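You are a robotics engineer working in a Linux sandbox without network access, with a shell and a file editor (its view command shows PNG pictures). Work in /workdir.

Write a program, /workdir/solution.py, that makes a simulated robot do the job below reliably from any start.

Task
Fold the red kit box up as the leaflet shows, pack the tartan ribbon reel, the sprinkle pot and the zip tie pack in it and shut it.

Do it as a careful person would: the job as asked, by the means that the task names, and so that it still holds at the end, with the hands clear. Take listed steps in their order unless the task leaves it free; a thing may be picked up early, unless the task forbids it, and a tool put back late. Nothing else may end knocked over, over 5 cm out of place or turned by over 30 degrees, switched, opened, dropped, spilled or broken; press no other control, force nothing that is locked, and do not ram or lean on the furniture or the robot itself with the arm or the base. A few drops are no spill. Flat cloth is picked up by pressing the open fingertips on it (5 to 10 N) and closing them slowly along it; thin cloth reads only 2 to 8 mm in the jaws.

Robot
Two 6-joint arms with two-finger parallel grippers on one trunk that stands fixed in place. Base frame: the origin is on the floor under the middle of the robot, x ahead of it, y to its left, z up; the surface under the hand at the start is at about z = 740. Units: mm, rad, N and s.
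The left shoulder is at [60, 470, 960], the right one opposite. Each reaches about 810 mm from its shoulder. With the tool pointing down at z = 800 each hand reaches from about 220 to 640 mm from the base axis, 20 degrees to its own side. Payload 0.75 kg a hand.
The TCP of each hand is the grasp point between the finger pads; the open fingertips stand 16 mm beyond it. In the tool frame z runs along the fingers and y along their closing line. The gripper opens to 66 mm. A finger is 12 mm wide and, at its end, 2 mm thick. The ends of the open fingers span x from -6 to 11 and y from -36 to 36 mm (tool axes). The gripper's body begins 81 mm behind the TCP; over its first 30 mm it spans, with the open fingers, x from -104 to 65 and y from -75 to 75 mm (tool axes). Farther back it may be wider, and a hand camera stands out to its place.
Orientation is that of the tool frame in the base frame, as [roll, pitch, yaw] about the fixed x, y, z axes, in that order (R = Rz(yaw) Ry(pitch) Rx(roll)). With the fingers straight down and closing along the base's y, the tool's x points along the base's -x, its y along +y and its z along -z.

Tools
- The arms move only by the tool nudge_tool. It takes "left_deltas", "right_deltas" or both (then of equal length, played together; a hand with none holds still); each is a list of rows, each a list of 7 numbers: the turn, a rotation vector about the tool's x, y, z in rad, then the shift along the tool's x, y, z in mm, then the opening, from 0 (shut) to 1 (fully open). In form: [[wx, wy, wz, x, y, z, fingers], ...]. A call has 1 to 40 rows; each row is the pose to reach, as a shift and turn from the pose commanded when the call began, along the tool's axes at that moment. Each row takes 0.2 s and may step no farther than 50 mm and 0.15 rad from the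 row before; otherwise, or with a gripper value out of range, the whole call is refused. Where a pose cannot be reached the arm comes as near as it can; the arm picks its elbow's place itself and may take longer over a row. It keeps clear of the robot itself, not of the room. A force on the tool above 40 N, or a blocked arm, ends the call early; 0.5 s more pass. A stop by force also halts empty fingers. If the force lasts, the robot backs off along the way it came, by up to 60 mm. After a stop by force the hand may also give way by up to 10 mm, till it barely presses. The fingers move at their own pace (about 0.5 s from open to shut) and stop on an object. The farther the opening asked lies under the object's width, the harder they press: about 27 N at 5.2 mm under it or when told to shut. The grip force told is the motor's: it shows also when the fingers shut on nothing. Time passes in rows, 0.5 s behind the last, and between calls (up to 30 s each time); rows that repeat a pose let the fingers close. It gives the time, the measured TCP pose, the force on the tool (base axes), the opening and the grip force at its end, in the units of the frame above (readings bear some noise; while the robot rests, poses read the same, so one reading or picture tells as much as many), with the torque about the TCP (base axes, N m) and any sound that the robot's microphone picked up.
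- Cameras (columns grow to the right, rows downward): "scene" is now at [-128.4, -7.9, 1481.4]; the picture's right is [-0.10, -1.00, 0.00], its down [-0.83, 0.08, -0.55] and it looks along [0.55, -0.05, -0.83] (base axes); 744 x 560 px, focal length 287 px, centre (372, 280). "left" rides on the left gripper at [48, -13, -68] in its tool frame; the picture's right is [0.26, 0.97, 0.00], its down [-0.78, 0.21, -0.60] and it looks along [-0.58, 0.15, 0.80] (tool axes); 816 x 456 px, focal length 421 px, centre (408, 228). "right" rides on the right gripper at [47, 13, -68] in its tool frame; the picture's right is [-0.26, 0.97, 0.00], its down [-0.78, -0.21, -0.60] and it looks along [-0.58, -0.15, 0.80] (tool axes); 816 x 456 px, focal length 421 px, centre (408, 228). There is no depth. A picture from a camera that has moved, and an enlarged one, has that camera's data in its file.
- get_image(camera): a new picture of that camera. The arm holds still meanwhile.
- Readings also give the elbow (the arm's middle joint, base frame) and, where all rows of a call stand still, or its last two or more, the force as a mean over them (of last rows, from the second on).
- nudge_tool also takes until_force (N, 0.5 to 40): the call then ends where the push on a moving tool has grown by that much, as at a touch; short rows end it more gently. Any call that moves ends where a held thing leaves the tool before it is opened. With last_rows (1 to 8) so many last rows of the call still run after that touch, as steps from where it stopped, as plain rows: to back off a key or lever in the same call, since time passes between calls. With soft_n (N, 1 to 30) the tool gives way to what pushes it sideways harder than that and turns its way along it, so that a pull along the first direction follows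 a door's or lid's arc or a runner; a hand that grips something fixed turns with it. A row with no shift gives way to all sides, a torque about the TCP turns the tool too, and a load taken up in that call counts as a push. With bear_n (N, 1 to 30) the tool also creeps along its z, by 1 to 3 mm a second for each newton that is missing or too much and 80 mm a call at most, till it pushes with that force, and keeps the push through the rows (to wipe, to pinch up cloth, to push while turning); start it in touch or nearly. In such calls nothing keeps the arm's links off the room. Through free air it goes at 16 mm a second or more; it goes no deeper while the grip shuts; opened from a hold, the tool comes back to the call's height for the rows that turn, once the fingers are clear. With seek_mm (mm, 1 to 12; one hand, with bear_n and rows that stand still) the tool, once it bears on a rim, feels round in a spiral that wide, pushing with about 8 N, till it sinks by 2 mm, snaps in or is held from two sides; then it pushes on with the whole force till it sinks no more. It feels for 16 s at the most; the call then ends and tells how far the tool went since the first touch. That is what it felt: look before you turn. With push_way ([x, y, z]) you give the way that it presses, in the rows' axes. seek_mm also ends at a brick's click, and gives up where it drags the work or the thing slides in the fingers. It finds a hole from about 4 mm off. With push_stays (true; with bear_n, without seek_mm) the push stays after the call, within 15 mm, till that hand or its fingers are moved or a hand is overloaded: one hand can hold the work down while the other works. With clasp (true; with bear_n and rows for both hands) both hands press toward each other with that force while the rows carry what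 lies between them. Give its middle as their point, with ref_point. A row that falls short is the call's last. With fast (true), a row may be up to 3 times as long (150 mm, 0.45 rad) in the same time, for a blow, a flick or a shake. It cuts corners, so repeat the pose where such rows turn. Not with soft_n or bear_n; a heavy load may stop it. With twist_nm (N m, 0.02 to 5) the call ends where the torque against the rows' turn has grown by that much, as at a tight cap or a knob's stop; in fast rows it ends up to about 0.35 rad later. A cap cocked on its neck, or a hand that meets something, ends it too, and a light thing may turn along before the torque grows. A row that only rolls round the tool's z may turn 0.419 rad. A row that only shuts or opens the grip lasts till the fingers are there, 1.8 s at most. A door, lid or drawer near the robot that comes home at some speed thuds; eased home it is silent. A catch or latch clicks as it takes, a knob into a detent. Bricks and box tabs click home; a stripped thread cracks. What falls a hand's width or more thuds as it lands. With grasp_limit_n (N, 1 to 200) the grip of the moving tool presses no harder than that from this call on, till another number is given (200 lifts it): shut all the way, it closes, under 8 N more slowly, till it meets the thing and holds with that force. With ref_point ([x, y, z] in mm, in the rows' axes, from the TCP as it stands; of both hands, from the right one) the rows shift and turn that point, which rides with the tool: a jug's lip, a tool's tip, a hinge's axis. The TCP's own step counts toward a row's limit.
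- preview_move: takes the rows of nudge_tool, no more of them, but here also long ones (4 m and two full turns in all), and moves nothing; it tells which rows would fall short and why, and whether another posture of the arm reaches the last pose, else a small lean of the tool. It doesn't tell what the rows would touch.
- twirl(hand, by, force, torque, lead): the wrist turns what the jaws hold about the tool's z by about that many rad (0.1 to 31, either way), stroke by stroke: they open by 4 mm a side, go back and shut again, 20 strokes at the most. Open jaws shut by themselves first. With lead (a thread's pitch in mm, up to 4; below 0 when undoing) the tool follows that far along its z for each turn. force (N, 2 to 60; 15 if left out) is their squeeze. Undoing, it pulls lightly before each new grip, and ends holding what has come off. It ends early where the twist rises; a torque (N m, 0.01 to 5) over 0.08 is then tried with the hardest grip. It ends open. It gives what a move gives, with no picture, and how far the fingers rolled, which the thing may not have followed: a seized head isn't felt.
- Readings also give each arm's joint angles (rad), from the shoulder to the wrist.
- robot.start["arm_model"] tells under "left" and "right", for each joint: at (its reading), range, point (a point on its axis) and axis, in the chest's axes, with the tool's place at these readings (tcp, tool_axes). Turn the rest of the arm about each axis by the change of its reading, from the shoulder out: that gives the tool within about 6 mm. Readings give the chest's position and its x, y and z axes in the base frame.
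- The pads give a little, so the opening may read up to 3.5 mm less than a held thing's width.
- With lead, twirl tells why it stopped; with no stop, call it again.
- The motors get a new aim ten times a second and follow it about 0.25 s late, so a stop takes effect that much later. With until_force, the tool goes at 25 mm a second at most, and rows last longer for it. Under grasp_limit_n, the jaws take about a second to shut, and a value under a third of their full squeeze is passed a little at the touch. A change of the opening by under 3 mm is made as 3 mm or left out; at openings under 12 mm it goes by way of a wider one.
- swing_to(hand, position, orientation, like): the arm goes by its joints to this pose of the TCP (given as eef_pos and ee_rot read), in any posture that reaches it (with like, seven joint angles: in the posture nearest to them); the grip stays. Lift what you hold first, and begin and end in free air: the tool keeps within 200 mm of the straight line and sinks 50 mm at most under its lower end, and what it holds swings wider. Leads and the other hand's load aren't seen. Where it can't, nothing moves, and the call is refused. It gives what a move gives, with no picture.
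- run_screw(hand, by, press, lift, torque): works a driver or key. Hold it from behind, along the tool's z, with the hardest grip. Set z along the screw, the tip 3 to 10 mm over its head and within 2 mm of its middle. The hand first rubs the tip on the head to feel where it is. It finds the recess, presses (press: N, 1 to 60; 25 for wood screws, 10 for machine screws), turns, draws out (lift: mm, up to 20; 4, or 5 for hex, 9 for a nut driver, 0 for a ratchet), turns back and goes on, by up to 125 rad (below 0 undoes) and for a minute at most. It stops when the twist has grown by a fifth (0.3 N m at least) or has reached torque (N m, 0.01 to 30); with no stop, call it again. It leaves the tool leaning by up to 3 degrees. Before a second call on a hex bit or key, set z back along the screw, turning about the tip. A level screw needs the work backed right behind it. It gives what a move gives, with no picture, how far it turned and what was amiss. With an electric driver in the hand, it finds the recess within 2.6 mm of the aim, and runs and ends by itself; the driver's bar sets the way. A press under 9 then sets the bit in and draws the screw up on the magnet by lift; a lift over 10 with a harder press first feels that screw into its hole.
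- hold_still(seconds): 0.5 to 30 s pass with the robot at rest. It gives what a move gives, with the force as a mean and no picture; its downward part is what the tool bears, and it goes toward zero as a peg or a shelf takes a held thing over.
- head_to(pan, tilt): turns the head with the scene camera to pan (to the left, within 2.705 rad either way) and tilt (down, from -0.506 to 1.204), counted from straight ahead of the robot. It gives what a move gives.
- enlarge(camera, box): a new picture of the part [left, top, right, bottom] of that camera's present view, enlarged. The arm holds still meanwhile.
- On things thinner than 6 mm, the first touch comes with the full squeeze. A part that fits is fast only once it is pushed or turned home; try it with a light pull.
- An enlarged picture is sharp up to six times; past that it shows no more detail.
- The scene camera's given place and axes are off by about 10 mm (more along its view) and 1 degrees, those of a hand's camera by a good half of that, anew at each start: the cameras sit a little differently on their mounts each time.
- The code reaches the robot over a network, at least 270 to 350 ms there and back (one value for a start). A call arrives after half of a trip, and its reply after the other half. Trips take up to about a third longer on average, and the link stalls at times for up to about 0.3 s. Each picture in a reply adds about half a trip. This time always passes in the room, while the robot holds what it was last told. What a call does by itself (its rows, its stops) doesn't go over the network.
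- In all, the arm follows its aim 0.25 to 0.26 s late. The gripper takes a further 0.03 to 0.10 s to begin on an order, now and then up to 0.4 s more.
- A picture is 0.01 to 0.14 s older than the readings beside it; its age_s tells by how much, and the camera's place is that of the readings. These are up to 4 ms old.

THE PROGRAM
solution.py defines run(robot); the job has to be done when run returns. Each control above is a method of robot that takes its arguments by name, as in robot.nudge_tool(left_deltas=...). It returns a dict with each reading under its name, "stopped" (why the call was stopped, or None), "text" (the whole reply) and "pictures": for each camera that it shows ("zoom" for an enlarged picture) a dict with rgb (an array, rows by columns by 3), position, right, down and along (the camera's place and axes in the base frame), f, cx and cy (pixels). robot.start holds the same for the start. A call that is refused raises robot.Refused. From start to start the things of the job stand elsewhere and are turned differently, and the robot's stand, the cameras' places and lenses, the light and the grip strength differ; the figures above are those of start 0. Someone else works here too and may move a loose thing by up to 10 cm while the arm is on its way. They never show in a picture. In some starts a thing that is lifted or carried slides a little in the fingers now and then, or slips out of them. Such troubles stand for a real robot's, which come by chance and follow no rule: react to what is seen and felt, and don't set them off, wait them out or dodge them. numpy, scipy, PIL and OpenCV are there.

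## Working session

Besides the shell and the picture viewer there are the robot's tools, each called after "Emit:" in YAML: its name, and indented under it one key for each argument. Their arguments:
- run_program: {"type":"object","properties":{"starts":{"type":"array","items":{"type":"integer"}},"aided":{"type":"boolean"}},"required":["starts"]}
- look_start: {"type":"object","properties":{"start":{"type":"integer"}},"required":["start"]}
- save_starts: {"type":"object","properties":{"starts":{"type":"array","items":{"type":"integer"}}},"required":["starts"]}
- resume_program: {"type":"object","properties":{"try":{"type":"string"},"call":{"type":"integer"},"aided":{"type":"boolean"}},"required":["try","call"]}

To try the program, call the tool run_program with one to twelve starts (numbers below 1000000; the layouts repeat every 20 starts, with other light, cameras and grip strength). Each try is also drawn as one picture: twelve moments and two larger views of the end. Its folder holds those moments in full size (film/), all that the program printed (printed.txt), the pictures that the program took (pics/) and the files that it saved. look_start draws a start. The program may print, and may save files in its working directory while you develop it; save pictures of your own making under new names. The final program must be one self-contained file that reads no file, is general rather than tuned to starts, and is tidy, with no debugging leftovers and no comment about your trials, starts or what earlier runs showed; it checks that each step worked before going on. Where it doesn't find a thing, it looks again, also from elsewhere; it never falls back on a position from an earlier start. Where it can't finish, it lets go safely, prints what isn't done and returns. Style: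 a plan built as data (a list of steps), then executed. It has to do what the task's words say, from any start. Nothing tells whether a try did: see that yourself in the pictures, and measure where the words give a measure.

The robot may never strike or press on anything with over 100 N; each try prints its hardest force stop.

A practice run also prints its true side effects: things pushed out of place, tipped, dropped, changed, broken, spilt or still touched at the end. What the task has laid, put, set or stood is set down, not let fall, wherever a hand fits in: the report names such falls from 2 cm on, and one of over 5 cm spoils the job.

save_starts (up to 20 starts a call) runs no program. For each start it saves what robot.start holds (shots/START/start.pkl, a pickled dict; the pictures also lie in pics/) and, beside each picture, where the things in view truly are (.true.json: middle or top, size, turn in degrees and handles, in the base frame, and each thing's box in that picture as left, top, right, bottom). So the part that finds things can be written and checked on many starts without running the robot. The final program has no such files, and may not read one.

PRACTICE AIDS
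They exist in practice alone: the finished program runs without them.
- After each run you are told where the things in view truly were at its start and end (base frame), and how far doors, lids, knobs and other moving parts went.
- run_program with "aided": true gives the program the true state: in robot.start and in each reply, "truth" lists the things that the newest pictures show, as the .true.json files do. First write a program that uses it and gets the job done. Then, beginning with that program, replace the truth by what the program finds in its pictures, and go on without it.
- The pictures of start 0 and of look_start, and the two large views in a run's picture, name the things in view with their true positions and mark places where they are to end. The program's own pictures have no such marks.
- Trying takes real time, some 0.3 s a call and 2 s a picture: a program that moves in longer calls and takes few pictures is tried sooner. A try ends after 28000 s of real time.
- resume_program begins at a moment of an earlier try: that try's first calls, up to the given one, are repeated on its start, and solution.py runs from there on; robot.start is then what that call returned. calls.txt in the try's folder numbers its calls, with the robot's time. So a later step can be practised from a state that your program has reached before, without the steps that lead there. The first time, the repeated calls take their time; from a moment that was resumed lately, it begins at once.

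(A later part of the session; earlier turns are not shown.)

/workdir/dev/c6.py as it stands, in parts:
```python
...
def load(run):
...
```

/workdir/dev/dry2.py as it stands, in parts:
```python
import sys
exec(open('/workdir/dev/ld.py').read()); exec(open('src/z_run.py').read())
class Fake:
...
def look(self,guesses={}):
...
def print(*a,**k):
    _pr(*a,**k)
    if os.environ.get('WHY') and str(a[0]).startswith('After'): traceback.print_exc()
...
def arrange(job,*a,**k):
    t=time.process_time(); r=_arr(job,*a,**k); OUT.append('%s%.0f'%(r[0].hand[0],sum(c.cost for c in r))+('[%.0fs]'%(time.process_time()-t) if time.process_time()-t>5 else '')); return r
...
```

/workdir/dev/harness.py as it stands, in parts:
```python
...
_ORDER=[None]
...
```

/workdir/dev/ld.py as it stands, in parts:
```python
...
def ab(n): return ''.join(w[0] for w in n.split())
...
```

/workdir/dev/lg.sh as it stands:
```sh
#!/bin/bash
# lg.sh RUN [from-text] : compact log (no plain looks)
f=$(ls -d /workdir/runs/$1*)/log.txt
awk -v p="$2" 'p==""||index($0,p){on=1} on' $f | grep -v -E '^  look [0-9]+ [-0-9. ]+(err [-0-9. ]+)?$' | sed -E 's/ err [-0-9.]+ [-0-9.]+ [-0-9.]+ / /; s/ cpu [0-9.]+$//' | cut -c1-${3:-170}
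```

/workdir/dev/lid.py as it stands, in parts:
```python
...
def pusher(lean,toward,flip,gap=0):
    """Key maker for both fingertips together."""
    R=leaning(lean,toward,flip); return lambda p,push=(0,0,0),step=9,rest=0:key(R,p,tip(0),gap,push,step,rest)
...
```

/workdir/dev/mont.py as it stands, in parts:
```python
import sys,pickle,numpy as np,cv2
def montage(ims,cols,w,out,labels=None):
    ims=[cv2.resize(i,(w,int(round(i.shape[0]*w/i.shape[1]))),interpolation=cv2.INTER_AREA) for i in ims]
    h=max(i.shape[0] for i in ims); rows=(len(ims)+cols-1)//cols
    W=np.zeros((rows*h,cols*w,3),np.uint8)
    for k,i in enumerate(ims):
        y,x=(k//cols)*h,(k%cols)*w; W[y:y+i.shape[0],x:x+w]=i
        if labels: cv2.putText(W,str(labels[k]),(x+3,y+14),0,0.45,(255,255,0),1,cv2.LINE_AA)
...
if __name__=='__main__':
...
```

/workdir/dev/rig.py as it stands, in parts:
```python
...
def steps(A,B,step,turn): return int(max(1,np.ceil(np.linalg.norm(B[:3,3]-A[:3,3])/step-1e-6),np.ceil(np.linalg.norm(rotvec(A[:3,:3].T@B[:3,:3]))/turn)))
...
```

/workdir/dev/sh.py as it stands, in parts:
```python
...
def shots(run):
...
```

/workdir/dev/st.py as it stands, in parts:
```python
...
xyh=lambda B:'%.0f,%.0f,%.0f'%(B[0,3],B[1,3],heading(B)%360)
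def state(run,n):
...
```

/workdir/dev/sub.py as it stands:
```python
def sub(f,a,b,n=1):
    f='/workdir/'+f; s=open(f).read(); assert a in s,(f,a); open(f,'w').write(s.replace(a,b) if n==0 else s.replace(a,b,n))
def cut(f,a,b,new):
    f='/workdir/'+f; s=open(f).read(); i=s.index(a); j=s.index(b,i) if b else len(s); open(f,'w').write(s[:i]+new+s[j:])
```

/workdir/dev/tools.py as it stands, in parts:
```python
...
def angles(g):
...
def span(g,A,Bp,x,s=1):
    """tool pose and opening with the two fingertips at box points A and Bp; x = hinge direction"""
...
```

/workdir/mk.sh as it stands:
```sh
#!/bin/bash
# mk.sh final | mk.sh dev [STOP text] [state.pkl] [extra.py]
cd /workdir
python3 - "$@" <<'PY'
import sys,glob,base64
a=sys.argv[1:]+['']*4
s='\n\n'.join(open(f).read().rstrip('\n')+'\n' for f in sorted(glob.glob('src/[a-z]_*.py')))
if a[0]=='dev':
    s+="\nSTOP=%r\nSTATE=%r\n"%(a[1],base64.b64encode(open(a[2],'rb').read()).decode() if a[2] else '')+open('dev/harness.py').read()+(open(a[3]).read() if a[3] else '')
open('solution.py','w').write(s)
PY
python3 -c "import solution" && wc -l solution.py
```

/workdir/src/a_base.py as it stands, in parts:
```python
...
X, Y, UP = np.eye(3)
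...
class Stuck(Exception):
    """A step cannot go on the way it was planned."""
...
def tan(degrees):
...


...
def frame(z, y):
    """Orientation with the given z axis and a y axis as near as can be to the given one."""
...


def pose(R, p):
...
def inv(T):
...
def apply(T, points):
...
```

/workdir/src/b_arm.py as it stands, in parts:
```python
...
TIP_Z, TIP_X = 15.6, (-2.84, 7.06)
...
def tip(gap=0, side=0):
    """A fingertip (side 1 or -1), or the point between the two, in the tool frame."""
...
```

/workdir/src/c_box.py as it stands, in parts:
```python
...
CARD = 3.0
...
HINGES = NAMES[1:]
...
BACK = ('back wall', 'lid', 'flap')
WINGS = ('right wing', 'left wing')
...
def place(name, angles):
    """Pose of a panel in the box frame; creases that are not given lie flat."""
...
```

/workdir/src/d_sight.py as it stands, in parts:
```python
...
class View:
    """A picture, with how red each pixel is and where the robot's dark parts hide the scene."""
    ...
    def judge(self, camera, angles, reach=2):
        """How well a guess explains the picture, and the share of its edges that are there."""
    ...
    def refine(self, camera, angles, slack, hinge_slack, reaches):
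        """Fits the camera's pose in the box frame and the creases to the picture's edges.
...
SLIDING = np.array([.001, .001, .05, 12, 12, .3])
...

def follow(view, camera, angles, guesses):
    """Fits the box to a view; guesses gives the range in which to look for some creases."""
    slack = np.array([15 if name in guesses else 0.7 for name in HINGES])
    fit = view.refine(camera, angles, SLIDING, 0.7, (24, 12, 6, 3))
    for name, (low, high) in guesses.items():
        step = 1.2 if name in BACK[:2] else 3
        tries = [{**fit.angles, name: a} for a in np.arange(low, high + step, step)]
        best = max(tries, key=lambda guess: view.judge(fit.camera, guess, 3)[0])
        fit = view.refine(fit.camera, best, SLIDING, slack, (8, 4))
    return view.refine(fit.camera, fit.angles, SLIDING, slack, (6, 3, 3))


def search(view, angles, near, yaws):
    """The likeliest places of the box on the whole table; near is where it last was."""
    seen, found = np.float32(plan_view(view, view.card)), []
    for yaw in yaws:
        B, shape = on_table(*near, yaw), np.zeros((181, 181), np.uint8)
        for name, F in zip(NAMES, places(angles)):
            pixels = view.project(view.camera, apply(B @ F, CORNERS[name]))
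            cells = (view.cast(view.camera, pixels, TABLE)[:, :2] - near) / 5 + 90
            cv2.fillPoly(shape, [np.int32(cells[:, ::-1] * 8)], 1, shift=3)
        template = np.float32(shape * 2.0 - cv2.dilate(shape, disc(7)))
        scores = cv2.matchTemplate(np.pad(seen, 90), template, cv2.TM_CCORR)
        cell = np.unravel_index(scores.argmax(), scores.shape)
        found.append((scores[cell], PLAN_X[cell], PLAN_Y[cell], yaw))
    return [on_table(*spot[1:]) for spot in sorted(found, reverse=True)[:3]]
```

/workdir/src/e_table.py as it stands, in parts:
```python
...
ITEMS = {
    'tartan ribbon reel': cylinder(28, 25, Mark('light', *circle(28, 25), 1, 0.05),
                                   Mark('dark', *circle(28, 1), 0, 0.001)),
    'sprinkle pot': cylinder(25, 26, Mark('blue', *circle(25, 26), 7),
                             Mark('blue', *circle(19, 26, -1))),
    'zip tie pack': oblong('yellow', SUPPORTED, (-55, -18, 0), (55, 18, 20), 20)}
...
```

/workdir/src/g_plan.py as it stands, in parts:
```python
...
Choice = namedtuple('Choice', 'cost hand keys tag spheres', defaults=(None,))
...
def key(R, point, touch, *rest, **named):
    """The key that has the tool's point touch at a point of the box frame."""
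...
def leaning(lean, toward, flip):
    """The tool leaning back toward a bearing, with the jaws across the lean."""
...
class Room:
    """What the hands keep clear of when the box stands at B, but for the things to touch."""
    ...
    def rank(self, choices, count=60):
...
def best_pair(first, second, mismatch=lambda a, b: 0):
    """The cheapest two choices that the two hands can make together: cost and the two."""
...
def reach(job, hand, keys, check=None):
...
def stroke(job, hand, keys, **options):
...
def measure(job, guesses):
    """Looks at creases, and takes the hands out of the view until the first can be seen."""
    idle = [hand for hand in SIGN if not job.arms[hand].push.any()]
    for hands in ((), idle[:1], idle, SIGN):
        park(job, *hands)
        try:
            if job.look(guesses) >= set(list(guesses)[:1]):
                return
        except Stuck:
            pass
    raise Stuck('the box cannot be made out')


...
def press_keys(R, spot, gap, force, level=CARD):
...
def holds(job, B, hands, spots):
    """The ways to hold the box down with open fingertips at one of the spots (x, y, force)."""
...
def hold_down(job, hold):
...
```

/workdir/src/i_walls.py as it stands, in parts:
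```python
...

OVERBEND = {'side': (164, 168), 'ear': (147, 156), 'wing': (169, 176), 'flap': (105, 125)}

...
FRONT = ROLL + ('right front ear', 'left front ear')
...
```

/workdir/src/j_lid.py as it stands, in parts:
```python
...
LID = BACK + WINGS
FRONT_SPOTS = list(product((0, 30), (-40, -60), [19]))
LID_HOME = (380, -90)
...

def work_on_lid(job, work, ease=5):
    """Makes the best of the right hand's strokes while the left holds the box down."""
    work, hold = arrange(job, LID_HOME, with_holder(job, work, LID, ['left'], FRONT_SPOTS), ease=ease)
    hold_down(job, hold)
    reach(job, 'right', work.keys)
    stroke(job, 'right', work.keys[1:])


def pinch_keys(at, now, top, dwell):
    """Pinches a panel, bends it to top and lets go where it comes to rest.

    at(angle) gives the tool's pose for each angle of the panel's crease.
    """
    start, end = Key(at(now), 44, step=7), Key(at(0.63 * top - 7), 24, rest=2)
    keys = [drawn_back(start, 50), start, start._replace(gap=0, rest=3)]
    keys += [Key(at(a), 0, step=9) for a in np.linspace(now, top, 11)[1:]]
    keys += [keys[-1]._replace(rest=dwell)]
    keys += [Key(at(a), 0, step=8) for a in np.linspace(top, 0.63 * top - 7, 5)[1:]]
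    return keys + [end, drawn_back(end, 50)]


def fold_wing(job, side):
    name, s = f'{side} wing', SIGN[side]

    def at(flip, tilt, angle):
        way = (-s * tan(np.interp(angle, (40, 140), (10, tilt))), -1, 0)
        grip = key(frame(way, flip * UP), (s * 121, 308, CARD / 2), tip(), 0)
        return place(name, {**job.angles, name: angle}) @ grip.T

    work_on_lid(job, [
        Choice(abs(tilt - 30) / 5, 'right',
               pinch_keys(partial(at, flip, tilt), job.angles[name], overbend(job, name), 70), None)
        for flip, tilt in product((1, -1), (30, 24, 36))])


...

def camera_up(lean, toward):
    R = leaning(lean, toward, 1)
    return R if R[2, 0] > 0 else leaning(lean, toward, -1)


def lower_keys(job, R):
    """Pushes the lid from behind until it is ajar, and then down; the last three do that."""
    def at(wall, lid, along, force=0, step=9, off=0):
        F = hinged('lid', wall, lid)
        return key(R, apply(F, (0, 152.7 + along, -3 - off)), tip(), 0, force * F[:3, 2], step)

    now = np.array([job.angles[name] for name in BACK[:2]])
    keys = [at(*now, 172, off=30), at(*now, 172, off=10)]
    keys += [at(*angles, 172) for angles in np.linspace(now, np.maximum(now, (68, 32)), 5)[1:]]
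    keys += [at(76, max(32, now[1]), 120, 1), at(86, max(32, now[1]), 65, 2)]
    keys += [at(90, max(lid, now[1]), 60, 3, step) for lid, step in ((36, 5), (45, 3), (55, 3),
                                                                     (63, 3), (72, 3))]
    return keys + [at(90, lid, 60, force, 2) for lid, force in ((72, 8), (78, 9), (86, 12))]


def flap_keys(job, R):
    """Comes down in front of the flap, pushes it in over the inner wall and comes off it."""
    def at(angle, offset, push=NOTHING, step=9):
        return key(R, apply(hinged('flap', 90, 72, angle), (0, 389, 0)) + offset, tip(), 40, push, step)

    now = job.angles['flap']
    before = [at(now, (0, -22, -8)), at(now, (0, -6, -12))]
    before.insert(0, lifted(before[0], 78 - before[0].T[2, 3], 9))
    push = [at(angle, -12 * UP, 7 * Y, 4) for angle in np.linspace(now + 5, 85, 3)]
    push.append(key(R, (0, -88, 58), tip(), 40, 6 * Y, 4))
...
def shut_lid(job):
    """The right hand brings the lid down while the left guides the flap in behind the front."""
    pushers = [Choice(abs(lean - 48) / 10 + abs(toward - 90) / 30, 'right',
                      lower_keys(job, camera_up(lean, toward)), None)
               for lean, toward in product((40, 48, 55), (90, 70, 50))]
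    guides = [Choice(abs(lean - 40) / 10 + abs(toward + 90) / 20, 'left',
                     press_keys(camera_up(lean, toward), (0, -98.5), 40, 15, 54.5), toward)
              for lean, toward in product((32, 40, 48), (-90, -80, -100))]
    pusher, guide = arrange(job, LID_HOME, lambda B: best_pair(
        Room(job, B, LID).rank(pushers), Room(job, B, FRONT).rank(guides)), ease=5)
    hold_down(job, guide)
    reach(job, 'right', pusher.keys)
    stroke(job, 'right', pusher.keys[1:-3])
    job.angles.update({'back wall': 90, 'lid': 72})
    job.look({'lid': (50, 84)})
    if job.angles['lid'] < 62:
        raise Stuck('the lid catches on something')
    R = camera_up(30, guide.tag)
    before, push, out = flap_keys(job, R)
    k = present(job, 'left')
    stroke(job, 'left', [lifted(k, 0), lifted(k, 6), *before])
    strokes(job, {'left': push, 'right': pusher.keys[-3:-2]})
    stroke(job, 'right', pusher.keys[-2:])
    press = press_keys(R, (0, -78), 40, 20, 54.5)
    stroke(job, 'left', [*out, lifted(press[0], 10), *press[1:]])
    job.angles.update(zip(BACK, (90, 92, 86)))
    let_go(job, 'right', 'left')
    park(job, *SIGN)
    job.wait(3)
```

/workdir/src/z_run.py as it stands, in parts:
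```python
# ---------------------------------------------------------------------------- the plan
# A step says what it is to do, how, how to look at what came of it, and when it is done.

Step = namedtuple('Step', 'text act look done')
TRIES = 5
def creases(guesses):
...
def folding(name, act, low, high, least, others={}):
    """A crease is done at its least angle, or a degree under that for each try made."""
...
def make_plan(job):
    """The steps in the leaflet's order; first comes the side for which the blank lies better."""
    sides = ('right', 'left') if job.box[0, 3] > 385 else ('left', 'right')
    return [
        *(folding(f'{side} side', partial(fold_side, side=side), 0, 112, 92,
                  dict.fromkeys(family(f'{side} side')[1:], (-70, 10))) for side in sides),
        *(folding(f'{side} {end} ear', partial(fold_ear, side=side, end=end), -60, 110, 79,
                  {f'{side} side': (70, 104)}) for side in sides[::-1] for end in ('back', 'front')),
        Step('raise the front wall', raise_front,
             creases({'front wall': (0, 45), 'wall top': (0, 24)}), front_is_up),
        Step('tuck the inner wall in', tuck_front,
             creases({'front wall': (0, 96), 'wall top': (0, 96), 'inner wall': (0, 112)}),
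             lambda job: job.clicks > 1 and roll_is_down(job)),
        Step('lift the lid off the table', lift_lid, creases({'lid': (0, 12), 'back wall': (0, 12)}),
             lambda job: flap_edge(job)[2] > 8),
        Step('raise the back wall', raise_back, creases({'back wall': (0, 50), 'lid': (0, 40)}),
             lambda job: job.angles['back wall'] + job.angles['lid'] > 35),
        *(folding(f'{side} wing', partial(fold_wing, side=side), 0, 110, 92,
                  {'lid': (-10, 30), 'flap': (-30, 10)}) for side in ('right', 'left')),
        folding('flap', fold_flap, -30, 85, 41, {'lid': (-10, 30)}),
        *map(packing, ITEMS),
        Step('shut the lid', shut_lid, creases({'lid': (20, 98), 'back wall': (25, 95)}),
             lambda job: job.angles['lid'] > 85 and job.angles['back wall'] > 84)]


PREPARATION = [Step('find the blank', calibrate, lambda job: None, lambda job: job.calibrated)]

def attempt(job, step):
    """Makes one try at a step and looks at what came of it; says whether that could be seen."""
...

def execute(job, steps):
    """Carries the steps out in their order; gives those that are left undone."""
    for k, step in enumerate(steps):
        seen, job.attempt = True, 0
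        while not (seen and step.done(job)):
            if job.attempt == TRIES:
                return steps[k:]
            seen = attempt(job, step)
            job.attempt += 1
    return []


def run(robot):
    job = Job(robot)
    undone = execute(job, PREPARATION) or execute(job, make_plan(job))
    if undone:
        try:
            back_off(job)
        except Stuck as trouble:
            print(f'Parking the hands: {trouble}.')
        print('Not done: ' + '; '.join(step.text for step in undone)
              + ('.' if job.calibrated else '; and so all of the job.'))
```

View /workdir/runs/080_start79/film.png

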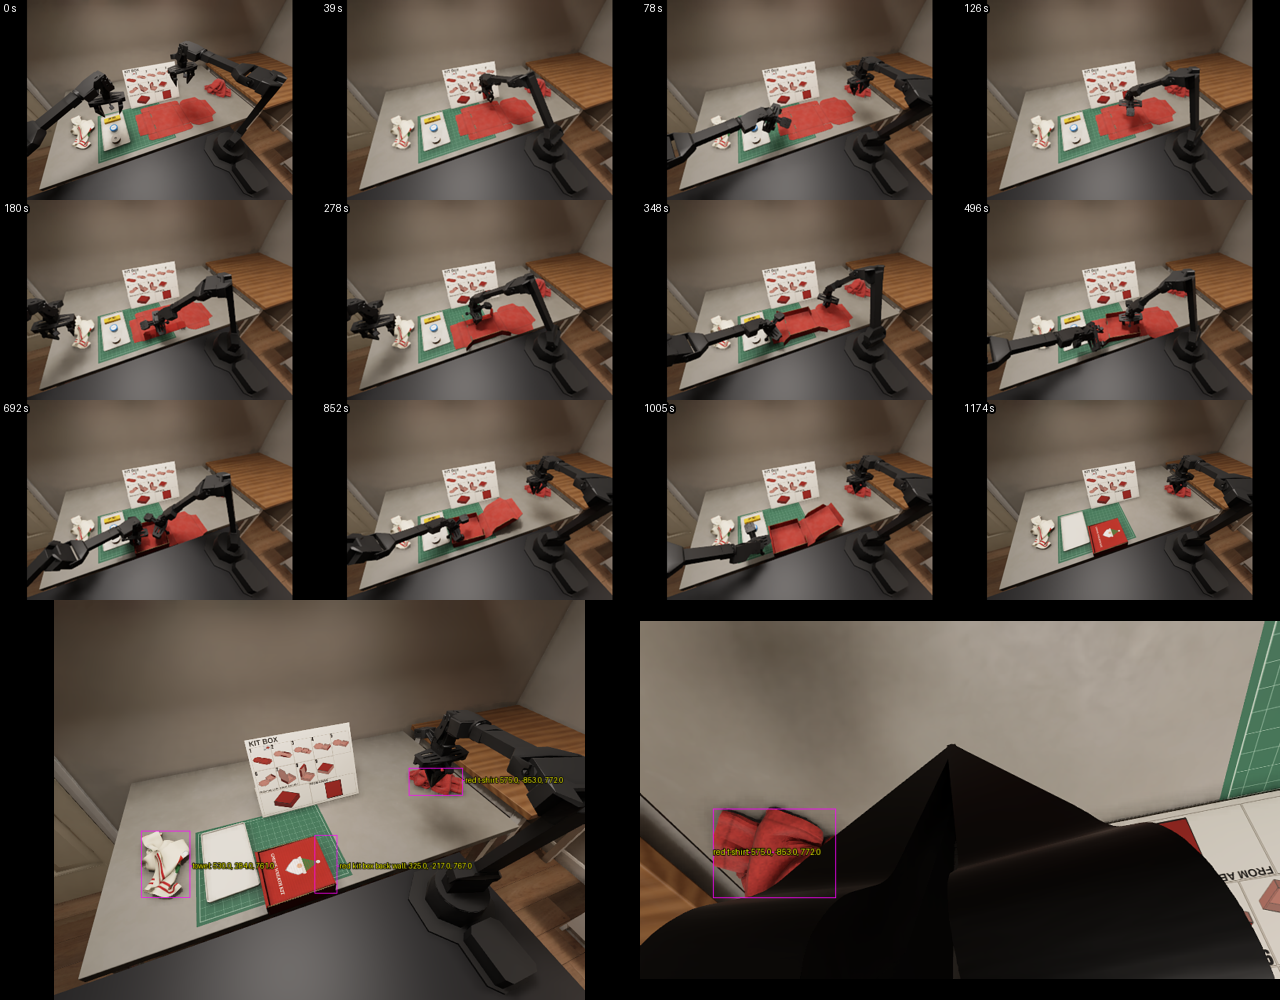

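```bash
cd /workdir && awk '/FOLD THE RIGHT WING try 0/,/FOLD THE FLAP/' runs/080_start79/detail.txt | grep -E "nudg.*r[0-9]{2}" | sed -E 's/\| l[0-9]+ at[^|]*//' | cut -c1-160; cat dev/st.py; cat > /tmp/w.py <<'E'
exec(open('/workdir/dev/ld.py').read())
def limit(s,flip,tilt,gx,gy):
    name=('right' if s>0 else 'left')+' wing'
    pts=np.array([(x,side*(1.5+y),TIP_Z-d) for d in np.arange(0,87,2.) for side in (1,-1) for x in (TIP_X[0]-.365*min(d,70),TIP_X[1]+.194*d) for y in (1.75+.46*min(d,62),)])
    rail=np.array(list(product((-25,25),np.linspace(-75,75,31),(-76,-102))))
    out=[]
    for P,ymax in ((pts,346),(rail,389)):
      for a in np.arange(100,181,.5):
        way=(-s*tan(tilt),-1,0); grip=key(frame(way,flip*UP),(s*gx,gy,CARD/2),tip(),0)
        Q=apply(place(name,{name:a})@grip.T,P)
        if ((Q[:,2]<3)&(Q[:,1]<ymax)&(abs(Q[:,0])<92)).any(): break
      out.append(a)
    return out
for tilt,gx,gy in ((30,121,308),(30,125,310),(36,121,308),(36,125,310),(42,125,310),(42,127,312),(50,125,310)):
    print(tilt,gx,gy,[limit(1,f,tilt,gx,gy) for f in (1,-1)])
E
python3 /tmp/w.py
```

```text
324 nudg t821 | r40 at 91 223 165 short -7 19 47 push 0 0 0 F 7 -1 -1 gap 2 grip 32.9
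325 nudg t830 | r40 at 66 246 148 short 18 -4 64 push 0 0 0 F 10 2 -0 gap 6 grip 32.5
326 nudg t839 | r40 at 66 246 148 short 18 -4 63 push 0 0 0 F 8 2 1 gap 6 grip 33.0
327 nudg t846 | r31 at 84 242 212 short 0 -0 -1 push 0 0 0 F -1 -1 -6 gap 24 grip 0.1
329 nudg t852 | r22 at 33 436 244 short 0 0 1 push 0 0 0 F 7 -3 -4 gap 24 grip 0.1
335 nudg t863 | r17 at 92 294 171 short -1 -0 2 push 0 0 0 F -3 1 3 gap 44 grip 0.1
336 nudg t873 | r40 at 64 276 110 short 18 18 63 push 0 0 0 F 7 -5 0 gap 5 grip 32.8
337 nudg t882 | r40 at 63 276 110 short 18 17 63 push 0 0 0 F 6 -4 -1 gap 5 grip 33.1
338 nudg t890 | r40 at 87 264 133 short -5 29 40 push 0 0 0 F -8 1 -4 gap 24 grip 0.1
345 nudg t904 | r16 at -128 325 125 short -2 0 1 push 0 0 0 F -1 1 2 gap 44 grip 0.0
346 nudg t913 | r40 at -74 272 123 short -10 28 43 push 0 0 0 F -9 4 -3 gap 2 grip 33.3
347 nudg t921 | r40 at -64 285 103 short -20 16 63 push 0 0 0 F -4 0 2 gap 5 grip 33.0
348 nudg t930 | r40 at -63 284 103 short -21 16 63 push 0 0 0 F -2 1 2 gap 5 grip 32.9
349 nudg t939 | r39 at -85 300 167 short 0 0 -1 push 0 0 0 F -0 -1 -6 gap 24 grip 0.0
# exec this, then job=state('069_start19',59)
import sys; sys.argv=sys.argv[:1]
exec(open('/workdir/dev/dry2.py').read().split("def look(")[0])
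def _fancy(v):
    if isinstance(v,tuple) and len(v)==4 and isinstance(v[0],str): return Block(*v[1:])
    if isinstance(v,dict): return {k:_fancy(x) for k,x in v.items()}
    return v
xyh=lambda B:'%.0f,%.0f,%.0f'%(B[0,3],B[1,3],heading(B)%360)
def state(run,n):
    st=pickle.load(open(f'/workdir/runs/{run}/state_{n}.pkl','rb')); job=Job.__new__(Job); arms=st.pop('arms'); sc=st.pop('scene')
    job.__dict__.update({k:_fancy(v) for k,v in st.items()}); job.arms={}
    for h,d in arms.items(): job.arms[h]=Arm.__new__(Arm); job.arms[h].__dict__.update(d)
    job.scene=View.__new__(View); job.scene.__dict__.update(sc); job.robot=Fake(job.reply); job.robot.cmd={h:a.command for h,a in job.arms.items()}
    job.look=lambda guesses={}:set(NAMES)
    return job
30 121 308 [[np.float64(147.5), np.float64(141.0)], [np.float64(150.0), np.float64(142.0)]]
30 125 310 [[np.float64(151.5), np.float64(142.5)], [np.float64(153.0), np.float64(143.5)]]
36 121 308 [[np.float64(149.5), np.float64(143.0)], [np.float64(152.0), np.float64(144.0)]]
36 125 310 [[np.float64(153.0), np.float64(144.0)], [np.float64(155.0), np.float64(145.0)]]
42 125 310 [[np.float64(155.0), np.float64(145.5)], [np.float64(156.5), np.float64(146.5)]]
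42 127 312 [[np.float64(157.0), np.float64(146.0)], [np.float64(157.5), np.float64(147.0)]]
50 125 310 [[np.float64(157.0), np.float64(147.0)], [np.float64(157.5), np.float64(139.0)]]
```

```bash
cd /workdir && python3 - <<'E'
exec(open('dev/sub.py').read())
sub('src/i_walls.py',"'wing': (169, 176)","'wing': (166, 172)")
sub('src/j_lid.py',"(s * 121, 308, CARD / 2)","(s * 125, 310, CARD / 2)")
sub('src/j_lid.py',"Choice(abs(tilt - 30) / 5, 'right',","Choice((38 - tilt) / 3, 'right',")
sub('src/j_lid.py',"(30, 24, 36))])","(38, 32, 26))])")
E
./mk.sh dev "flap" runs/077_start79/state_318.pkl
```

```text
2302 solution.py
```

Emit:
resume_program:
  try: "077_start79"
  call: 318
  aided: true

```text
start 79: the program ran to its end; ended at 896 s after 21 calls; force stops 0; side effects: kit box is still touched; picture: runs/081_start79/film.png
truly, at the start (base frame, mm): red kit box middle [439.0, -287.0, 741.0], turned 179.0 degrees; tartan ribbon reel middle [375.0, 73.0, 756.0], turned -87.0 degrees; red kit box inside top [439.0, -289.0, 743.0], turned 179.0 degrees; sprinkle pot middle [460.0, 77.0, 757.0], turned -87.0 degrees; zip tie pack middle [544.0, 81.0, 754.0], turned -87.0 degrees; trims tray middle [465.0, 77.0, 746.0], turned -87.0 degrees; red kit box inner wall middle [444.0, -102.0, 741.0], turned to 0.0 degrees (shut 90.0, open 0.0); red kit box wall top middle [443.0, -131.0, 741.0], turned to -0.0 degrees (shut 90.0, open 0.0); red kit box back wall middle [436.0, -414.0, 741.0], turned to -0.0 degrees (shut 90.0, open 0.0); red kit box right front ear middle [320.0, -156.0, 741.0], turned to -0.0 degrees (shut 90.0, open 0.0); red kit box right back ear middle [314.0, -411.0, 741.0], turned to 0.0 degrees (shut 90.0, open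 0.0); red kit box right side middle [317.0, -284.0, 741.0], turned to 0.0 degrees (shut 90.0, open 0.0); red kit box front wall middle [442.0, -160.0, 741.0], turned to -0.0 degrees (shut 90.0, open 0.0); red kit box left back ear middle [558.0, -417.0, 741.0], turned to 0.0 degrees (shut 90.0, open 0.0); red kit box left side middle [561.0, -290.0, 741.0], turned to 0.0 degrees (shut 90.0, open 0.0); red kit box lid middle [433.0, -536.0, 741.0], turned to 0.0 degrees (shut 90.0, open 0.0)
truly, at the end (base frame, mm): red kit box middle [381.0, -124.0, 741.0], turned 177.0 degrees; tartan ribbon reel middle [375.0, 75.0, 756.0], turned -88.0 degrees; red kit box inside top [381.0, -126.0, 743.0], turned 177.0 degrees; zip tie pack middle [544.0, 82.0, 754.0], turned -88.0 degrees; red kit box inner wall middle [387.0, -30.0, 768.0], turned to 90.3 degrees (shut 90.0, open 0.0); red kit box front wall middle [387.0, -23.0, 767.0], turned to 89.4 degrees (shut 90.0, open 0.0); red kit box wall top middle [387.0, -26.0, 793.0], turned to 88.9 degrees (shut 90.0, open 0.0); red kit box right side middle [285.0, -119.0, 767.0], turned to 90.4 degrees (shut 90.0, open 0.0); red kit box lid flap middle [363.0, -442.0, 891.0], turned to -26.1 degrees (shut 90.0, open 0.0); red kit box left lid wing middle [460.0, -341.0, 846.0], turned to 92.8 degrees (shut 90.0, open 0.0); red kit box left side middle [477.0, -130.0, 767.0], turned to 91.5 degrees (shut 90.0, open 0.0); red kit box right back ear middle [308.0, -220.0, 767.0], turned to 86.1 degrees (shut 90.0, open 0.0); red kit box back wall middle [374.0, -247.0, 756.0], turned to 33.4 degrees (shut 90.0, open 0.0); red kit box lid middle [368.0, -345.0, 828.0], turned to 3.9 degrees (shut 90.0, open 0.0); red kit box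 left back ear middle [443.0, -227.0, 766.0], turned to 89.2 degrees (shut 90.0, open 0.0); trims tray middle [464.0, 78.0, 746.0], turned -88.0 degrees
truly, parts that move: red kit box inner wall turns from 90 (shut) to 0 (open) degrees: 0 at the start, 0 to 90.3 on the way, 90.3 at the end; red kit box wall top turns from 90 (shut) to 0 (open) degrees: -0 at the start, -0 to 88.9 on the way, 88.9 at the end; red kit box back wall turns from 90 (shut) to 0 (open) degrees: -0 at the start, -0 to 40.3 on the way, 33.4 at the end; red kit box right front ear turns from 90 (shut) to 0 (open) degrees: -0 at the start, -0 to -0 on the way, -0 at the end; red kit box right back ear turns from 90 (shut) to 0 (open) degrees: 0 at the start, 0 to 86.7 on the way, 86.1 at the end; red kit box right side turns from 90 (shut) to 0 (open) degrees: 0 at the start, 0 to 90.5 on the way, 90.4 at the end; red kit box front wall turns from 90 (shut) to 0 (open) degrees: -0 at the start, -0 to 89.5 on the way, 89.4 at the end; red kit box left back ear turns from 90 (shut) to 0 (open) degrees: 0 at the start, 0 to 89.3 on the way, 89.2 at the end
```

```bash
cd /workdir && bash dev/lg.sh 081_start79 "" 200 | head -30; grep -E "nudg.*r[0-9]{2}" runs/081_start79/detail.txt | sed -E 's/\| l[0-9]+ at[^|]*//' | cut -c1-160
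```

```text
FOLD THE RIGHT WING try 0 call 318 t 803
  plan 318 r 0.1 None l 3.3 (30,-40)
  look 322 380 -125 176.8 wt?82/89 iw?98/90
  look 328 380 -125 177.0 wt?82/89 iw?98/90 l=12/9 f?0/-26 rw=95/93
FOLD THE LEFT WING try 0 call 328 t 847
  plan 328 r 2.7 None l 3.3 (30,-40)
  look 332 380 -125 177.0 wt?82/89 iw?98/90 f?0/-26
  look 339 380 -125 176.9 wt?82/89 iw?98/90 l=6/4 f=-30/-26 lw=94/93
STOP 339
END 339 t 896
324 nudg t821 | r40 at 102 223 168 short -17 14 49 push 0 0 0 F 7 -1 -2 gap 2 grip 32.9
325 nudg t830 | r40 at 62 246 151 short 22 -9 66 push 0 0 0 F 12 3 -0 gap 4 grip 32.5
326 nudg t839 | r40 at 62 246 151 short 23 -9 66 push 0 0 0 F 8 3 2 gap 4 grip 33.0
327 nudg t847 | r35 at 85 237 217 short -0 -0 -0 push 0 0 0 F -2 -2 -6 gap 24 grip 0.0
333 nudg t858 | r16 at -133 293 172 short -1 1 0 push 0 0 0 F -1 -0 4 gap 44 grip 0.0
334 nudg t867 | r40 at -71 238 157 short -13 14 51 push 0 0 0 F -12 -2 -1 gap 2 grip 33.0
335 nudg t876 | r40 at -61 259 140 short -24 -6 68 push 0 0 0 F -4 3 3 gap 4 grip 33.3
336 nudg t885 | r40 at -61 259 140 short -24 -7 69 push 0 0 0 F -2 3 4 gap 4 grip 32.9
337 nudg t894 | r40 at -88 235 162 short 3 17 47 push 0 0 0 F 9 1 -0 gap 24 grip 0.0
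```

```bash
cd /workdir && cat dev/shot.py | head -30; cat > /tmp/f.py <<'E'
exec(open('/workdir/dev/ld.py').read())
def shot(run,n):
    s=[s for s in pickle.load(open(f'/workdir/runs/{run}/shots.pkl','rb')) if s['n']==n][0]
    v=View({**s['pic'],'rgb':cv2.imdecode(np.frombuffer(s['png'],np.uint8),1)}); v.camera=v.camera@s['mount']; return s,v
G={'lid':(0,98),'back wall':(25,95),'flap':(0,95),'right wing':(50,105),'left wing':(50,105)}
for run,n in (('077_start79',419),('077_start79',449),('077_start79',464),('080_start79',431),('077_start67',368),('077_start70',368),('077_start73',398),('077_start76',373),('077_start78',398)):
    s,v=shot(run,n)
    for st in ((33,4,51),(90,64,51),(90,92,86)):
        A={**s['angles'],**dict(zip(BACK,st))}; t=time.process_time()
        f=follow(v,inv(s['box'])@v.camera,A,G)
        print(run,n,st,'share %.2f'%f.share,' '.join('%s%s%.0f'%(ab(k),'=' if k in f.seen else '?',f.angles[k]) for k in G),'%.1fs'%(time.process_time()-t))
E
python3 /tmp/f.py
```

```text
import sys,pickle,cv2,numpy as np
run=sys.argv[1]; ns=[int(a) for a in sys.argv[2:]]
S=pickle.load(open(f'/workdir/runs/{run}/shots.pkl','rb')); ims=[]
for n in ns:
    s=min(S,key=lambda s:abs(s['n']-n)); im=cv2.imdecode(np.frombuffer(s['png'],np.uint8),1)[:,:,::-1].copy()
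    im=cv2.resize(im,(640,int(640*im.shape[0]/im.shape[1]))); im=cv2.copyMakeBorder(im,0,482-im.shape[0],0,0,0) if im.shape[0]<482 else im[:482]
    cv2.putText(im,str(s['n']),(5,20),0,.7,(0,255,255),2); ims.append(im)
if len(ims)%2 and len(ims)>1: ims.append(0*ims[0])
cv2.imwrite('/tmp/shot.png',ims[0] if len(ims)==1 else np.vstack([np.hstack(ims[i:i+2]) for i in range(0,len(ims),2)]))
077_start79 419 (33, 4, 51) share 0.95 l=19 bw=40 f=52 rw=90 lw=89 0.8s
077_start79 419 (90, 64, 51) share 0.62 l?95 bw?87 f?43 rw?50 lw?104 0.8s
077_start79 419 (90, 92, 86) share 0.81 l?92 bw?97 f?72 rw?77 lw?56 0.8s
077_start79 449 (33, 4, 51) share 0.96 l=20 bw=40 f=51 rw=89 lw=86 0.8s
077_start79 449 (90, 64, 51) share 0.59 l?91 bw?91 f?44 rw?53 lw?107 0.8s
077_start79 449 (90, 92, 86) share 0.79 l?92 bw?97 f?60 rw?50 lw?53 0.8s
077_start79 464 (33, 4, 51) share 0.97 l=19 bw=37 f=51 rw=89 lw=83 0.9s
077_start79 464 (90, 64, 51) share 0.59 l?92 bw?91 f?33 rw?74 lw?53 0.8s
077_start79 464 (90, 92, 86) share 0.82 l?85 bw?97 f?72 rw?50 lw?107 0.8s
080_start79 431 (33, 4, 51) share 0.99 l=94 bw=89 f?93 rw?50 lw?56 0.8s
080_start79 431 (90, 64, 51) share 0.99 l=95 bw=89 f?66 rw?86 lw?56 0.8s
080_start79 431 (90, 92, 86) share 0.99 l=94 bw=89 f?67 rw?50 lw?56 0.8s
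077_start67 368 (33, 4, 51) share 0.83 l?73 bw=91 f?80 rw?83 lw?50 0.8s
077_start67 368 (90, 64, 51) share 0.98 l?100 bw=90 f?63 rw?96 lw?53 0.8s
077_start67 368 (90, 92, 86) share 0.98 l=93 bw=90 f?68 rw=82 lw?53 0.8s
077_start70 368 (33, 4, 51) share 0.79 l?71 bw=90 f?80 rw?83 lw?50 0.8s
077_start70 368 (90, 64, 51) share 0.97 l=96 bw=90 f?63 rw?88 lw?53 0.8s
077_start70 368 (90, 92, 86) share 0.96 l=94 bw=90 f?69 rw=83 lw?53 0.8s
077_start73 398 (33, 4, 51) share 0.82 l=72 bw=90 f=79 rw?83 lw?50 0.8s
077_start73 398 (90, 64, 51) share 0.99 l?100 bw=89 f?66 rw?96 lw?50 0.7s
077_start73 398 (90, 92, 86) share 0.96 l=96 bw=90 f?63 rw?90 lw?50 0.7s
077_start76 373 (33, 4, 51) share 0.98 l=96 bw=88 f?78 rw=83 lw?53 0.7s
077_start76 373 (90, 64, 51) share 0.97 l?100 bw=87 f?65 rw?91 lw?53 0.7s
077_start76 373 (90, 92, 86) share 0.99 l=94 bw=89 f?70 rw=83 lw?53 0.7s
077_start78 398 (33, 4, 51) share 0.94 l=90 bw=90 f?96 rw=78 lw?51 0.8s
077_start78 398 (90, 64, 51) share 0.94 l?98 bw=90 f?62 rw?93 lw?51 0.7s
077_start78 398 (90, 92, 86) share 0.91 l=92 bw=91 f?75 rw=82 lw?51 0.8s
```

```bash
cd /workdir && python3 - <<'E'
exec(open('dev/sub.py').read())
cut('src/d_sight.py','def follow(view','def search(view','''def follow(view, camera, angles, guesses):
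    """Fits the box to a view; guesses gives the range in which to look for some creases.

    If the first of these isn't found, they are gone through again, and then from their lowest.
    """
    def scan(start):
        fit = view.refine(camera, start, SLIDING, 0.7, (24, 12, 6, 3))
        for name, (low, high) in guesses.items():
            step = 1.2 if name in BACK[:2] else 3
            tries = [{**fit.angles, name: a} for a in np.arange(low, high + step, step)]
            best = max(tries, key=lambda guess: view.judge(fit.camera, guess, 3)[0])
            fit = view.refine(fit.camera, best, SLIDING, slack, (8, 4))
        return view.refine(fit.camera, fit.angles, SLIDING, slack, (6, 3, 3))

    slack = np.array([15 if name in guesses else 0.7 for name in HINGES])
    found = scan(angles)
    for start in (found.angles, {name: span[0] for name, span in guesses.items()}):
        if not shows(found.seen, guesses):
            found = max(found, scan({**angles, **start}), key=lambda fit: fit.score)
    return found


def shows(seen, guesses):
    """Whether the crease that matters, the first of the guesses, is among those seen."""
    return seen >= set(list(guesses)[:1])


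''')
sub('src/g_plan.py',"if job.look(guesses) >= set(list(guesses)[:1]):","if shows(job.look(guesses), guesses):")
E
sed -i "s/,'right wing':(50,105),'left wing':(50,105)}/}/" /tmp/f.py; python3 /tmp/f.py
```

```text
077_start79 419 (33, 4, 51) share 0.95 l=19 bw=41 f=51 0.7s
077_start79 419 (90, 64, 51) share 0.95 l=19 bw=41 f=51 1.9s
077_start79 419 (90, 92, 86) share 0.95 l=19 bw=41 f=51 1.9s
077_start79 449 (33, 4, 51) share 0.95 l=20 bw=40 f=51 0.7s
077_start79 449 (90, 64, 51) share 0.82 l?37 bw=29 f?29 1.9s
077_start79 449 (90, 92, 86) share 0.82 l?37 bw=29 f?29 1.8s
077_start79 464 (33, 4, 51) share 0.95 l=19 bw=37 f=51 0.6s
077_start79 464 (90, 64, 51) share 0.94 l=19 bw=37 f=51 1.8s
077_start79 464 (90, 92, 86) share 0.94 l=19 bw=37 f=51 1.8s
080_start79 431 (33, 4, 51) share 0.81 l=76 bw=89 f=81 0.6s
080_start79 431 (90, 64, 51) share 0.99 l=95 bw=89 f?66 0.6s
080_start79 431 (90, 92, 86) share 0.99 l=93 bw=89 f?67 0.6s
077_start67 368 (33, 4, 51) share 0.82 l=74 bw=90 f=80 0.6s
077_start67 368 (90, 64, 51) share 0.98 l=97 bw=90 f?69 0.6s
077_start67 368 (90, 92, 86) share 0.97 l=94 bw=90 f?67 0.6s
077_start70 368 (33, 4, 51) share 0.96 l=95 bw=90 f?62 1.1s
077_start70 368 (90, 64, 51) share 0.97 l=99 bw=89 f?56 0.6s
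077_start70 368 (90, 92, 86) share 0.96 l=95 bw=90 f?69 0.6s
077_start73 398 (33, 4, 51) share 0.83 l=73 bw=90 f=80 0.6s
077_start73 398 (90, 64, 51) share 0.99 l=98 bw=89 f?66 0.6s
077_start73 398 (90, 92, 86) share 0.96 l=96 bw=90 f?64 0.6s
077_start76 373 (33, 4, 51) share 0.98 l=93 bw=91 f=69 0.6s
077_start76 373 (90, 64, 51) share 0.97 l=99 bw=87 f?65 0.6s
077_start76 373 (90, 92, 86) share 0.98 l=96 bw=89 f?68 0.6s
077_start78 398 (33, 4, 51) share 0.94 l?95 bw=90 f?96 1.8s
077_start78 398 (90, 64, 51) share 0.95 l=97 bw=90 f?69 0.6s
077_start78 398 (90, 92, 86) share 0.92 l=94 bw=90 f?75 0.6s
```

```bash
cd /workdir && python3 - <<'E'
exec(open('dev/sub.py').read())
sub('src/j_lid.py',"""        for flip, tilt in product((1, -1), (38, 32, 26))])
""","""        for flip, tilt in product((1, -1), (38, 32, 26))])
    job.angles['flap'] = -25
""")
sub('src/j_lid.py',"def fold_wing(job, side):\n",'def fold_wing(job, side):\n    """Pinches a wing at its end and rolls it in; the gripper pushes the flap back meanwhile."""\n')
sub('src/j_lid.py',"""    job.angles.update({'back wall': 90, 'lid': 72})
    job.look({'lid': (50, 84)})
    if job.angles['lid'] < 62:
        raise Stuck('the lid catches on something')
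""","""    unheld, job.angles = job.angles, {**job.angles, 'back wall': 90, 'lid': 72}
    job.look({'lid': (45, 84)})
    ajar, job.angles = job.angles['lid'] > 57, unheld
    if not ajar:
        raise Stuck('the lid catches on something')
""")
open('src/j_lid.py','a').write('''

def look_at_lid(job):
    measure(job, {'lid': (0, 98), 'back wall': (25, 95), 'flap': (0, 95)})
    if job.angles['lid'] < 45:
        job.look(dict.fromkeys(WINGS, (50, 110)))


def lid_is_shut(job):
    return job.angles['lid'] > 85 and job.angles['back wall'] > 84 and job.angles['flap'] > 45
''')
sub('src/z_run.py',"""# A step says what it is to do, how, how to look at what came of it, and when it is done.

Step = namedtuple('Step', 'text act look done')""","""# A step says what it is to do, how, how to look at what came of it, when it is done, and
# which earlier steps a failed try may undo.

Step = namedtuple('Step', 'text act look done undoes', defaults=((),))""")
sub('src/z_run.py',"""    return [
        *(folding(f'{side} side'""","""    lid_folds = [
        *(folding(f'{side} wing', partial(fold_wing, side=side), 0, 110, 92,
                  {'lid': (-15, 30), 'flap': (-40, 60)}) for side in ('right', 'left')),
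        folding('flap', fold_flap, -40, 85, 41, {'lid': (-15, 30)})]
    return [
        *(folding(f'{side} side'""")
cut('src/z_run.py',"        *(folding(f'{side} wing', partial(fold_wing, side=side), 0, 110, 92,\n                  {'lid': (-10, 30)","PREPARATION = ","""        *lid_folds,
        *map(packing, ITEMS),
        Step('shut the lid', shut_lid, look_at_lid, lid_is_shut, lid_folds)]


""")
cut('src/z_run.py',"def execute(","def run(robot)",'''def execute(job, steps):
    """Carries the steps out in their order; gives those that are left undone."""
    for k, step in enumerate(steps):
        seen = True
        for tries in range(TRIES + 1):
            job.attempt = tries
            if seen and step.done(job):
                break
            if tries == TRIES or tries and execute(job, step.undoes):
                return steps[k:]
            job.attempt = tries
            seen = attempt(job, step)
    return []


''')
E
sed -n 1,50p src/z_run.py; ls runs/077_start79/*.pkl | tail -30 | xargs -n1 basename | tr '\n' ' '
```

```text
# ---------------------------------------------------------------------------- the plan
# A step says what it is to do, how, how to look at what came of it, when it is done, and
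# which earlier steps a failed try may undo.

Step = namedtuple('Step', 'text act look done undoes', defaults=((),))
TRIES = 5


def creases(guesses):
    return partial(measure, guesses=guesses)


def folding(name, act, low, high, least, others={}):
    """A crease is done at its least angle, or a degree under that for each try made."""
    return Step(f'fold the {name}', act, creases({name: (low, high), **others}),
                lambda job: job.angles[name] >= least - job.attempt)


def packing(name):
    return Step(f'pack the {name}', partial(pack, name=name), partial(find_item, name=name),
                lambda job: name in job.packed)


def make_plan(job):
    """The steps in the leaflet's order; first comes the side for which the blank lies better."""
    sides = ('right', 'left') if job.box[0, 3] > 385 else ('left', 'right')
    lid_folds = [
        *(folding(f'{side} wing', partial(fold_wing, side=side), 0, 110, 92,
                  {'lid': (-15, 30), 'flap': (-40, 60)}) for side in ('right', 'left')),
        folding('flap', fold_flap, -40, 85, 41, {'lid': (-15, 30)})]
    return [
        *(folding(f'{side} side', partial(fold_side, side=side), 0, 112, 92,
                  dict.fromkeys(family(f'{side} side')[1:], (-70, 10))) for side in sides),
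        *(folding(f'{side} {end} ear', partial(fold_ear, side=side, end=end), -60, 110, 79,
                  {f'{side} side': (70, 104)}) for side in sides[::-1] for end in ('back', 'front')),
        Step('raise the front wall', raise_front,
             creases({'front wall': (0, 45), 'wall top': (0, 24)}), front_is_up),
        Step('tuck the inner wall in', tuck_front,
             creases({'front wall': (0, 96), 'wall top': (0, 96), 'inner wall': (0, 112)}),
             lambda job: job.clicks > 1 and roll_is_down(job)),
        Step('lift the lid off the table', lift_lid, creases({'lid': (0, 12), 'back wall': (0, 12)}),
             lambda job: flap_edge(job)[2] > 8),
        Step('raise the back wall', raise_back, creases({'back wall': (0, 50), 'lid': (0, 40)}),
             lambda job: job.angles['back wall'] + job.angles['lid'] > 35),
        *lid_folds,
        *map(packing, ITEMS),
        Step('shut the lid', shut_lid, look_at_lid, lid_is_shut, lid_folds)]


PREPARATION = [Step('find the blank', calibrate, lambda job: None, lambda job: job.calibrated)]
shots.pkl state_0.pkl state_120.pkl state_139.pkl state_161.pkl state_183.pkl state_214.pkl state_243.pkl state_268.pkl state_289.pkl state_309.pkl state_318.pkl state_330.pkl state_340.pkl state_348.pkl state_372.pkl state_378.pkl state_390.pkl state_404.pkl state_419.pkl state_434.pkl state_449.pkl state_464.pkl state_59.pkl state_90.pkl 
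```

```bash
cd /workdir && python3 - <<'E'
exec(open('dev/sub.py').read())
cut('src/z_run.py',"def execute(","def run(robot)",'''def execute(job, steps):
    """Carries the steps out in their order; gives those that are left undone."""
    for k, step in enumerate(steps):
        seen, tries, job.attempt = True, 0, 0
        while not (seen and step.done(job)):
            if tries == TRIES:
                return steps[k:]
            if tries:
                execute(job, step.undoes)
            job.attempt = tries
            seen = attempt(job, step)
            job.attempt = tries = tries + 1
    return []


''')
E
cat > /tmp/h.py <<'E'
exec(open('/workdir/dev/st.py').read())
for run,n in (('077_start79',449),('077_start67',349),('077_start75',346)):
    job=state(run,n); print(xyh(job.box),{k[:3]:b.pose[:2,3].round() for k,b in job.packed.items()})
    print([(round(c.cost,1),c.tag) for c in holds(job,job.box,['left'],FRONT_SPOTS)][:5])
E
python3 /tmp/h.py
```

```text
337,-78,178 {'tar': array([-33.,  23.]), 'spr': array([-26., -38.]), 'zip': array([42.,  0.])}
[]
338,-73,182 {'tar': array([-23.,  22.]), 'spr': array([-26., -41.]), 'zip': array([43.,  2.])}
[]
365,-95,182 {'tar': array([-32.,  22.]), 'spr': array([-26., -41.]), 'zip': array([44., -0.])}
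[]
```

```bash
cd /workdir && python3 - <<'E'
exec(open('dev/sub.py').read())
cut('src/j_lid.py',"def work_on_lid(","def pinch_keys(",'''def camera_up(lean, toward):
    R = leaning(lean, toward, 1)
    return R if R[2, 0] > 0 else leaning(lean, toward, -1)


def hold_for_lid(job, work, ease=5):
    """Picks a stroke for the right hand and holds the box down for it with the left.

    An empty box is held on its base, a packed one on the top of its front wall.
    """
    def planner(B):
        helpers = (Room(job, B, FRONT).rank(on_top) if job.packed
                   else holds(job, B, ['left'], FRONT_SPOTS))
        return best_pair(Room(job, B, LID).rank(work), helpers)

    on_top = [Choice(abs(lean - 40) / 10 + abs(toward + 90) / 20, 'left',
                     press_keys(camera_up(lean, toward), (0, -98.5), 40, 15, 54.5), toward)
              for lean, toward in product((32, 40, 48), (-90, -80, -100))]
    best, hold = arrange(job, LID_HOME, planner, ease=ease)
    hold_down(job, hold)
    reach(job, 'right', best.keys)
    return best, hold


def work_on_lid(job, work, ease=5):
    stroke(job, 'right', hold_for_lid(job, work, ease)[0].keys[1:])


''')
sub('src/j_lid.py','''def camera_up(lean, toward):
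    R = leaning(lean, toward, 1)
    return R if R[2, 0] > 0 else leaning(lean, toward, -1)


def lower_keys(''','def lower_keys(')
cut('src/j_lid.py',"    pushers = [Choice(abs(lean - 48)","    stroke(job, 'right', pusher.keys[1:-3])","""    pusher, guide = hold_for_lid(job, [
        Choice(abs(lean - 48) / 10 + abs(toward - 90) / 30, 'right',
               lower_keys(job, camera_up(lean, toward)), None)
        for lean, toward in product((40, 48, 55), (90, 70, 50))])
""")
E
cat > dev/x_relook.py <<'E'
def EXTRA(job):
    global execute
    look_at_lid(job)
    B=job.box; job.box=_ORDER[0]; plan=make_plan(job); job.box=B
    execute(job,plan[-1].undoes)
E
./mk.sh dev "" runs/077_start79/state_449.pkl dev/x_relook.py
```

```text
2349 solution.py
```

Emit:
resume_program:
  try: "077_start79"
  call: 449
  aided: true

```text
start 79: the program ran to its end; ended at 1446 s after 77 calls; force stops 3, the hardest at 43 N; side effects: none; picture: runs/082_start79/film.png
truly, at the start (base frame, mm): red kit box middle [439.0, -287.0, 741.0], turned 179.0 degrees; tartan ribbon reel middle [375.0, 73.0, 756.0], turned -87.0 degrees; red kit box inside top [439.0, -289.0, 743.0], turned 179.0 degrees; sprinkle pot middle [460.0, 77.0, 757.0], turned -87.0 degrees; zip tie pack middle [544.0, 81.0, 754.0], turned -87.0 degrees; trims tray middle [465.0, 77.0, 746.0], turned -87.0 degrees; red kit box inner wall middle [444.0, -102.0, 741.0], turned to 0.0 degrees (shut 90.0, open 0.0); red kit box wall top middle [443.0, -131.0, 741.0], turned to -0.0 degrees (shut 90.0, open 0.0); red kit box back wall middle [436.0, -414.0, 741.0], turned to -0.0 degrees (shut 90.0, open 0.0); red kit box right front ear middle [320.0, -156.0, 741.0], turned to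 -0.0 degrees (shut 90.0, open 0.0); red kit box right back ear middle [314.0, -411.0, 741.0], turned to 0.0 degrees (shut 90.0, open 0.0); red kit box right side middle [317.0, -284.0, 741.0], turned to 0.0 degrees (shut 90.0, open 0.0); red kit box front wall middle [442.0, -160.0, 741.0], turned to -0.0 degrees (shut 90.0, open 0.0); red kit box left back ear middle [558.0, -417.0, 741.0], turned to 0.0 degrees (shut 90.0, open 0.0); red kit box left side middle [561.0, -290.0, 741.0], turned to 0.0 degrees (shut 90.0, open 0.0); red kit box lid middle [433.0, -536.0, 741.0], turned to 0.0 degrees (shut 90.0, open 0.0)
truly, at the end (base frame, mm): red kit box middle [384.0, -119.0, 741.0], turned 178.0 degrees; red kit box inside top [384.0, -120.0, 743.0], turned 178.0 degrees; towel middle [530.0, 284.0, 761.0], its own corners [[664.0, 298.0, 742.0], [591.0, 345.0, 741.0], [395.0, 219.0, 763.0], [520.0, 298.0, 783.0]], 21% lying open; red kit box back wall middle [381.0, -221.0, 767.0], turned to 87.7 degrees (shut 90.0, open 0.0); red kit box right back ear middle [313.0, -215.0, 767.0], turned to 89.5 degrees (shut 90.0, open 0.0); red kit box left back ear middle [448.0, -219.0, 767.0], turned to 89.5 degrees (shut 90.0, open 0.0); red t-shirt middle [575.0, -853.0, 772.0], its own corners (two of the hem, then the upper outer ends) [[570.0, -774.0, 741.0], [578.0, -846.0, 741.0], [476.0, -902.0, 741.0], [652.0, -798.0, 741.0]], the middle of its top edge [552.0, -937.0, 745.0], 21% lying open
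truly, parts that move: red kit box inner wall turns from 90 (shut) to 0 (open) degrees: 0 at the start, 0 to 90.3 on the way, 88.8 at the end; red kit box wall top turns from 90 (shut) to 0 (open) degrees: -0 at the start, -0 to 90.7 on the way, 90.4 at the end; red kit box back wall turns from 90 (shut) to 0 (open) degrees: -0 at the start, -0 to 90.9 on the way, 87.7 at the end; red kit box right front ear turns from 90 (shut) to 0 (open) degrees: -0 at the start, -0 to -0 on the way, -0 at the end; red kit box right back ear turns from 90 (shut) to 0 (open) degrees: 0 at the start, 0 to 100.2 on the way, 89.5 at the end; red kit box right side turns from 90 (shut) to 0 (open) degrees: 0 at the start, 0 to 90.5 on the way, 90 at the end; red kit box front wall turns from 90 (shut) to 0 (open) degrees: -0 at the start, -0 to 90.4 on the way, 89.4 at the end; red kit box left back ear turns from 90 (shut) to 0 (open) degrees: 0 at the start, 0 to 100.8 on the way, 89.5 at the end
```

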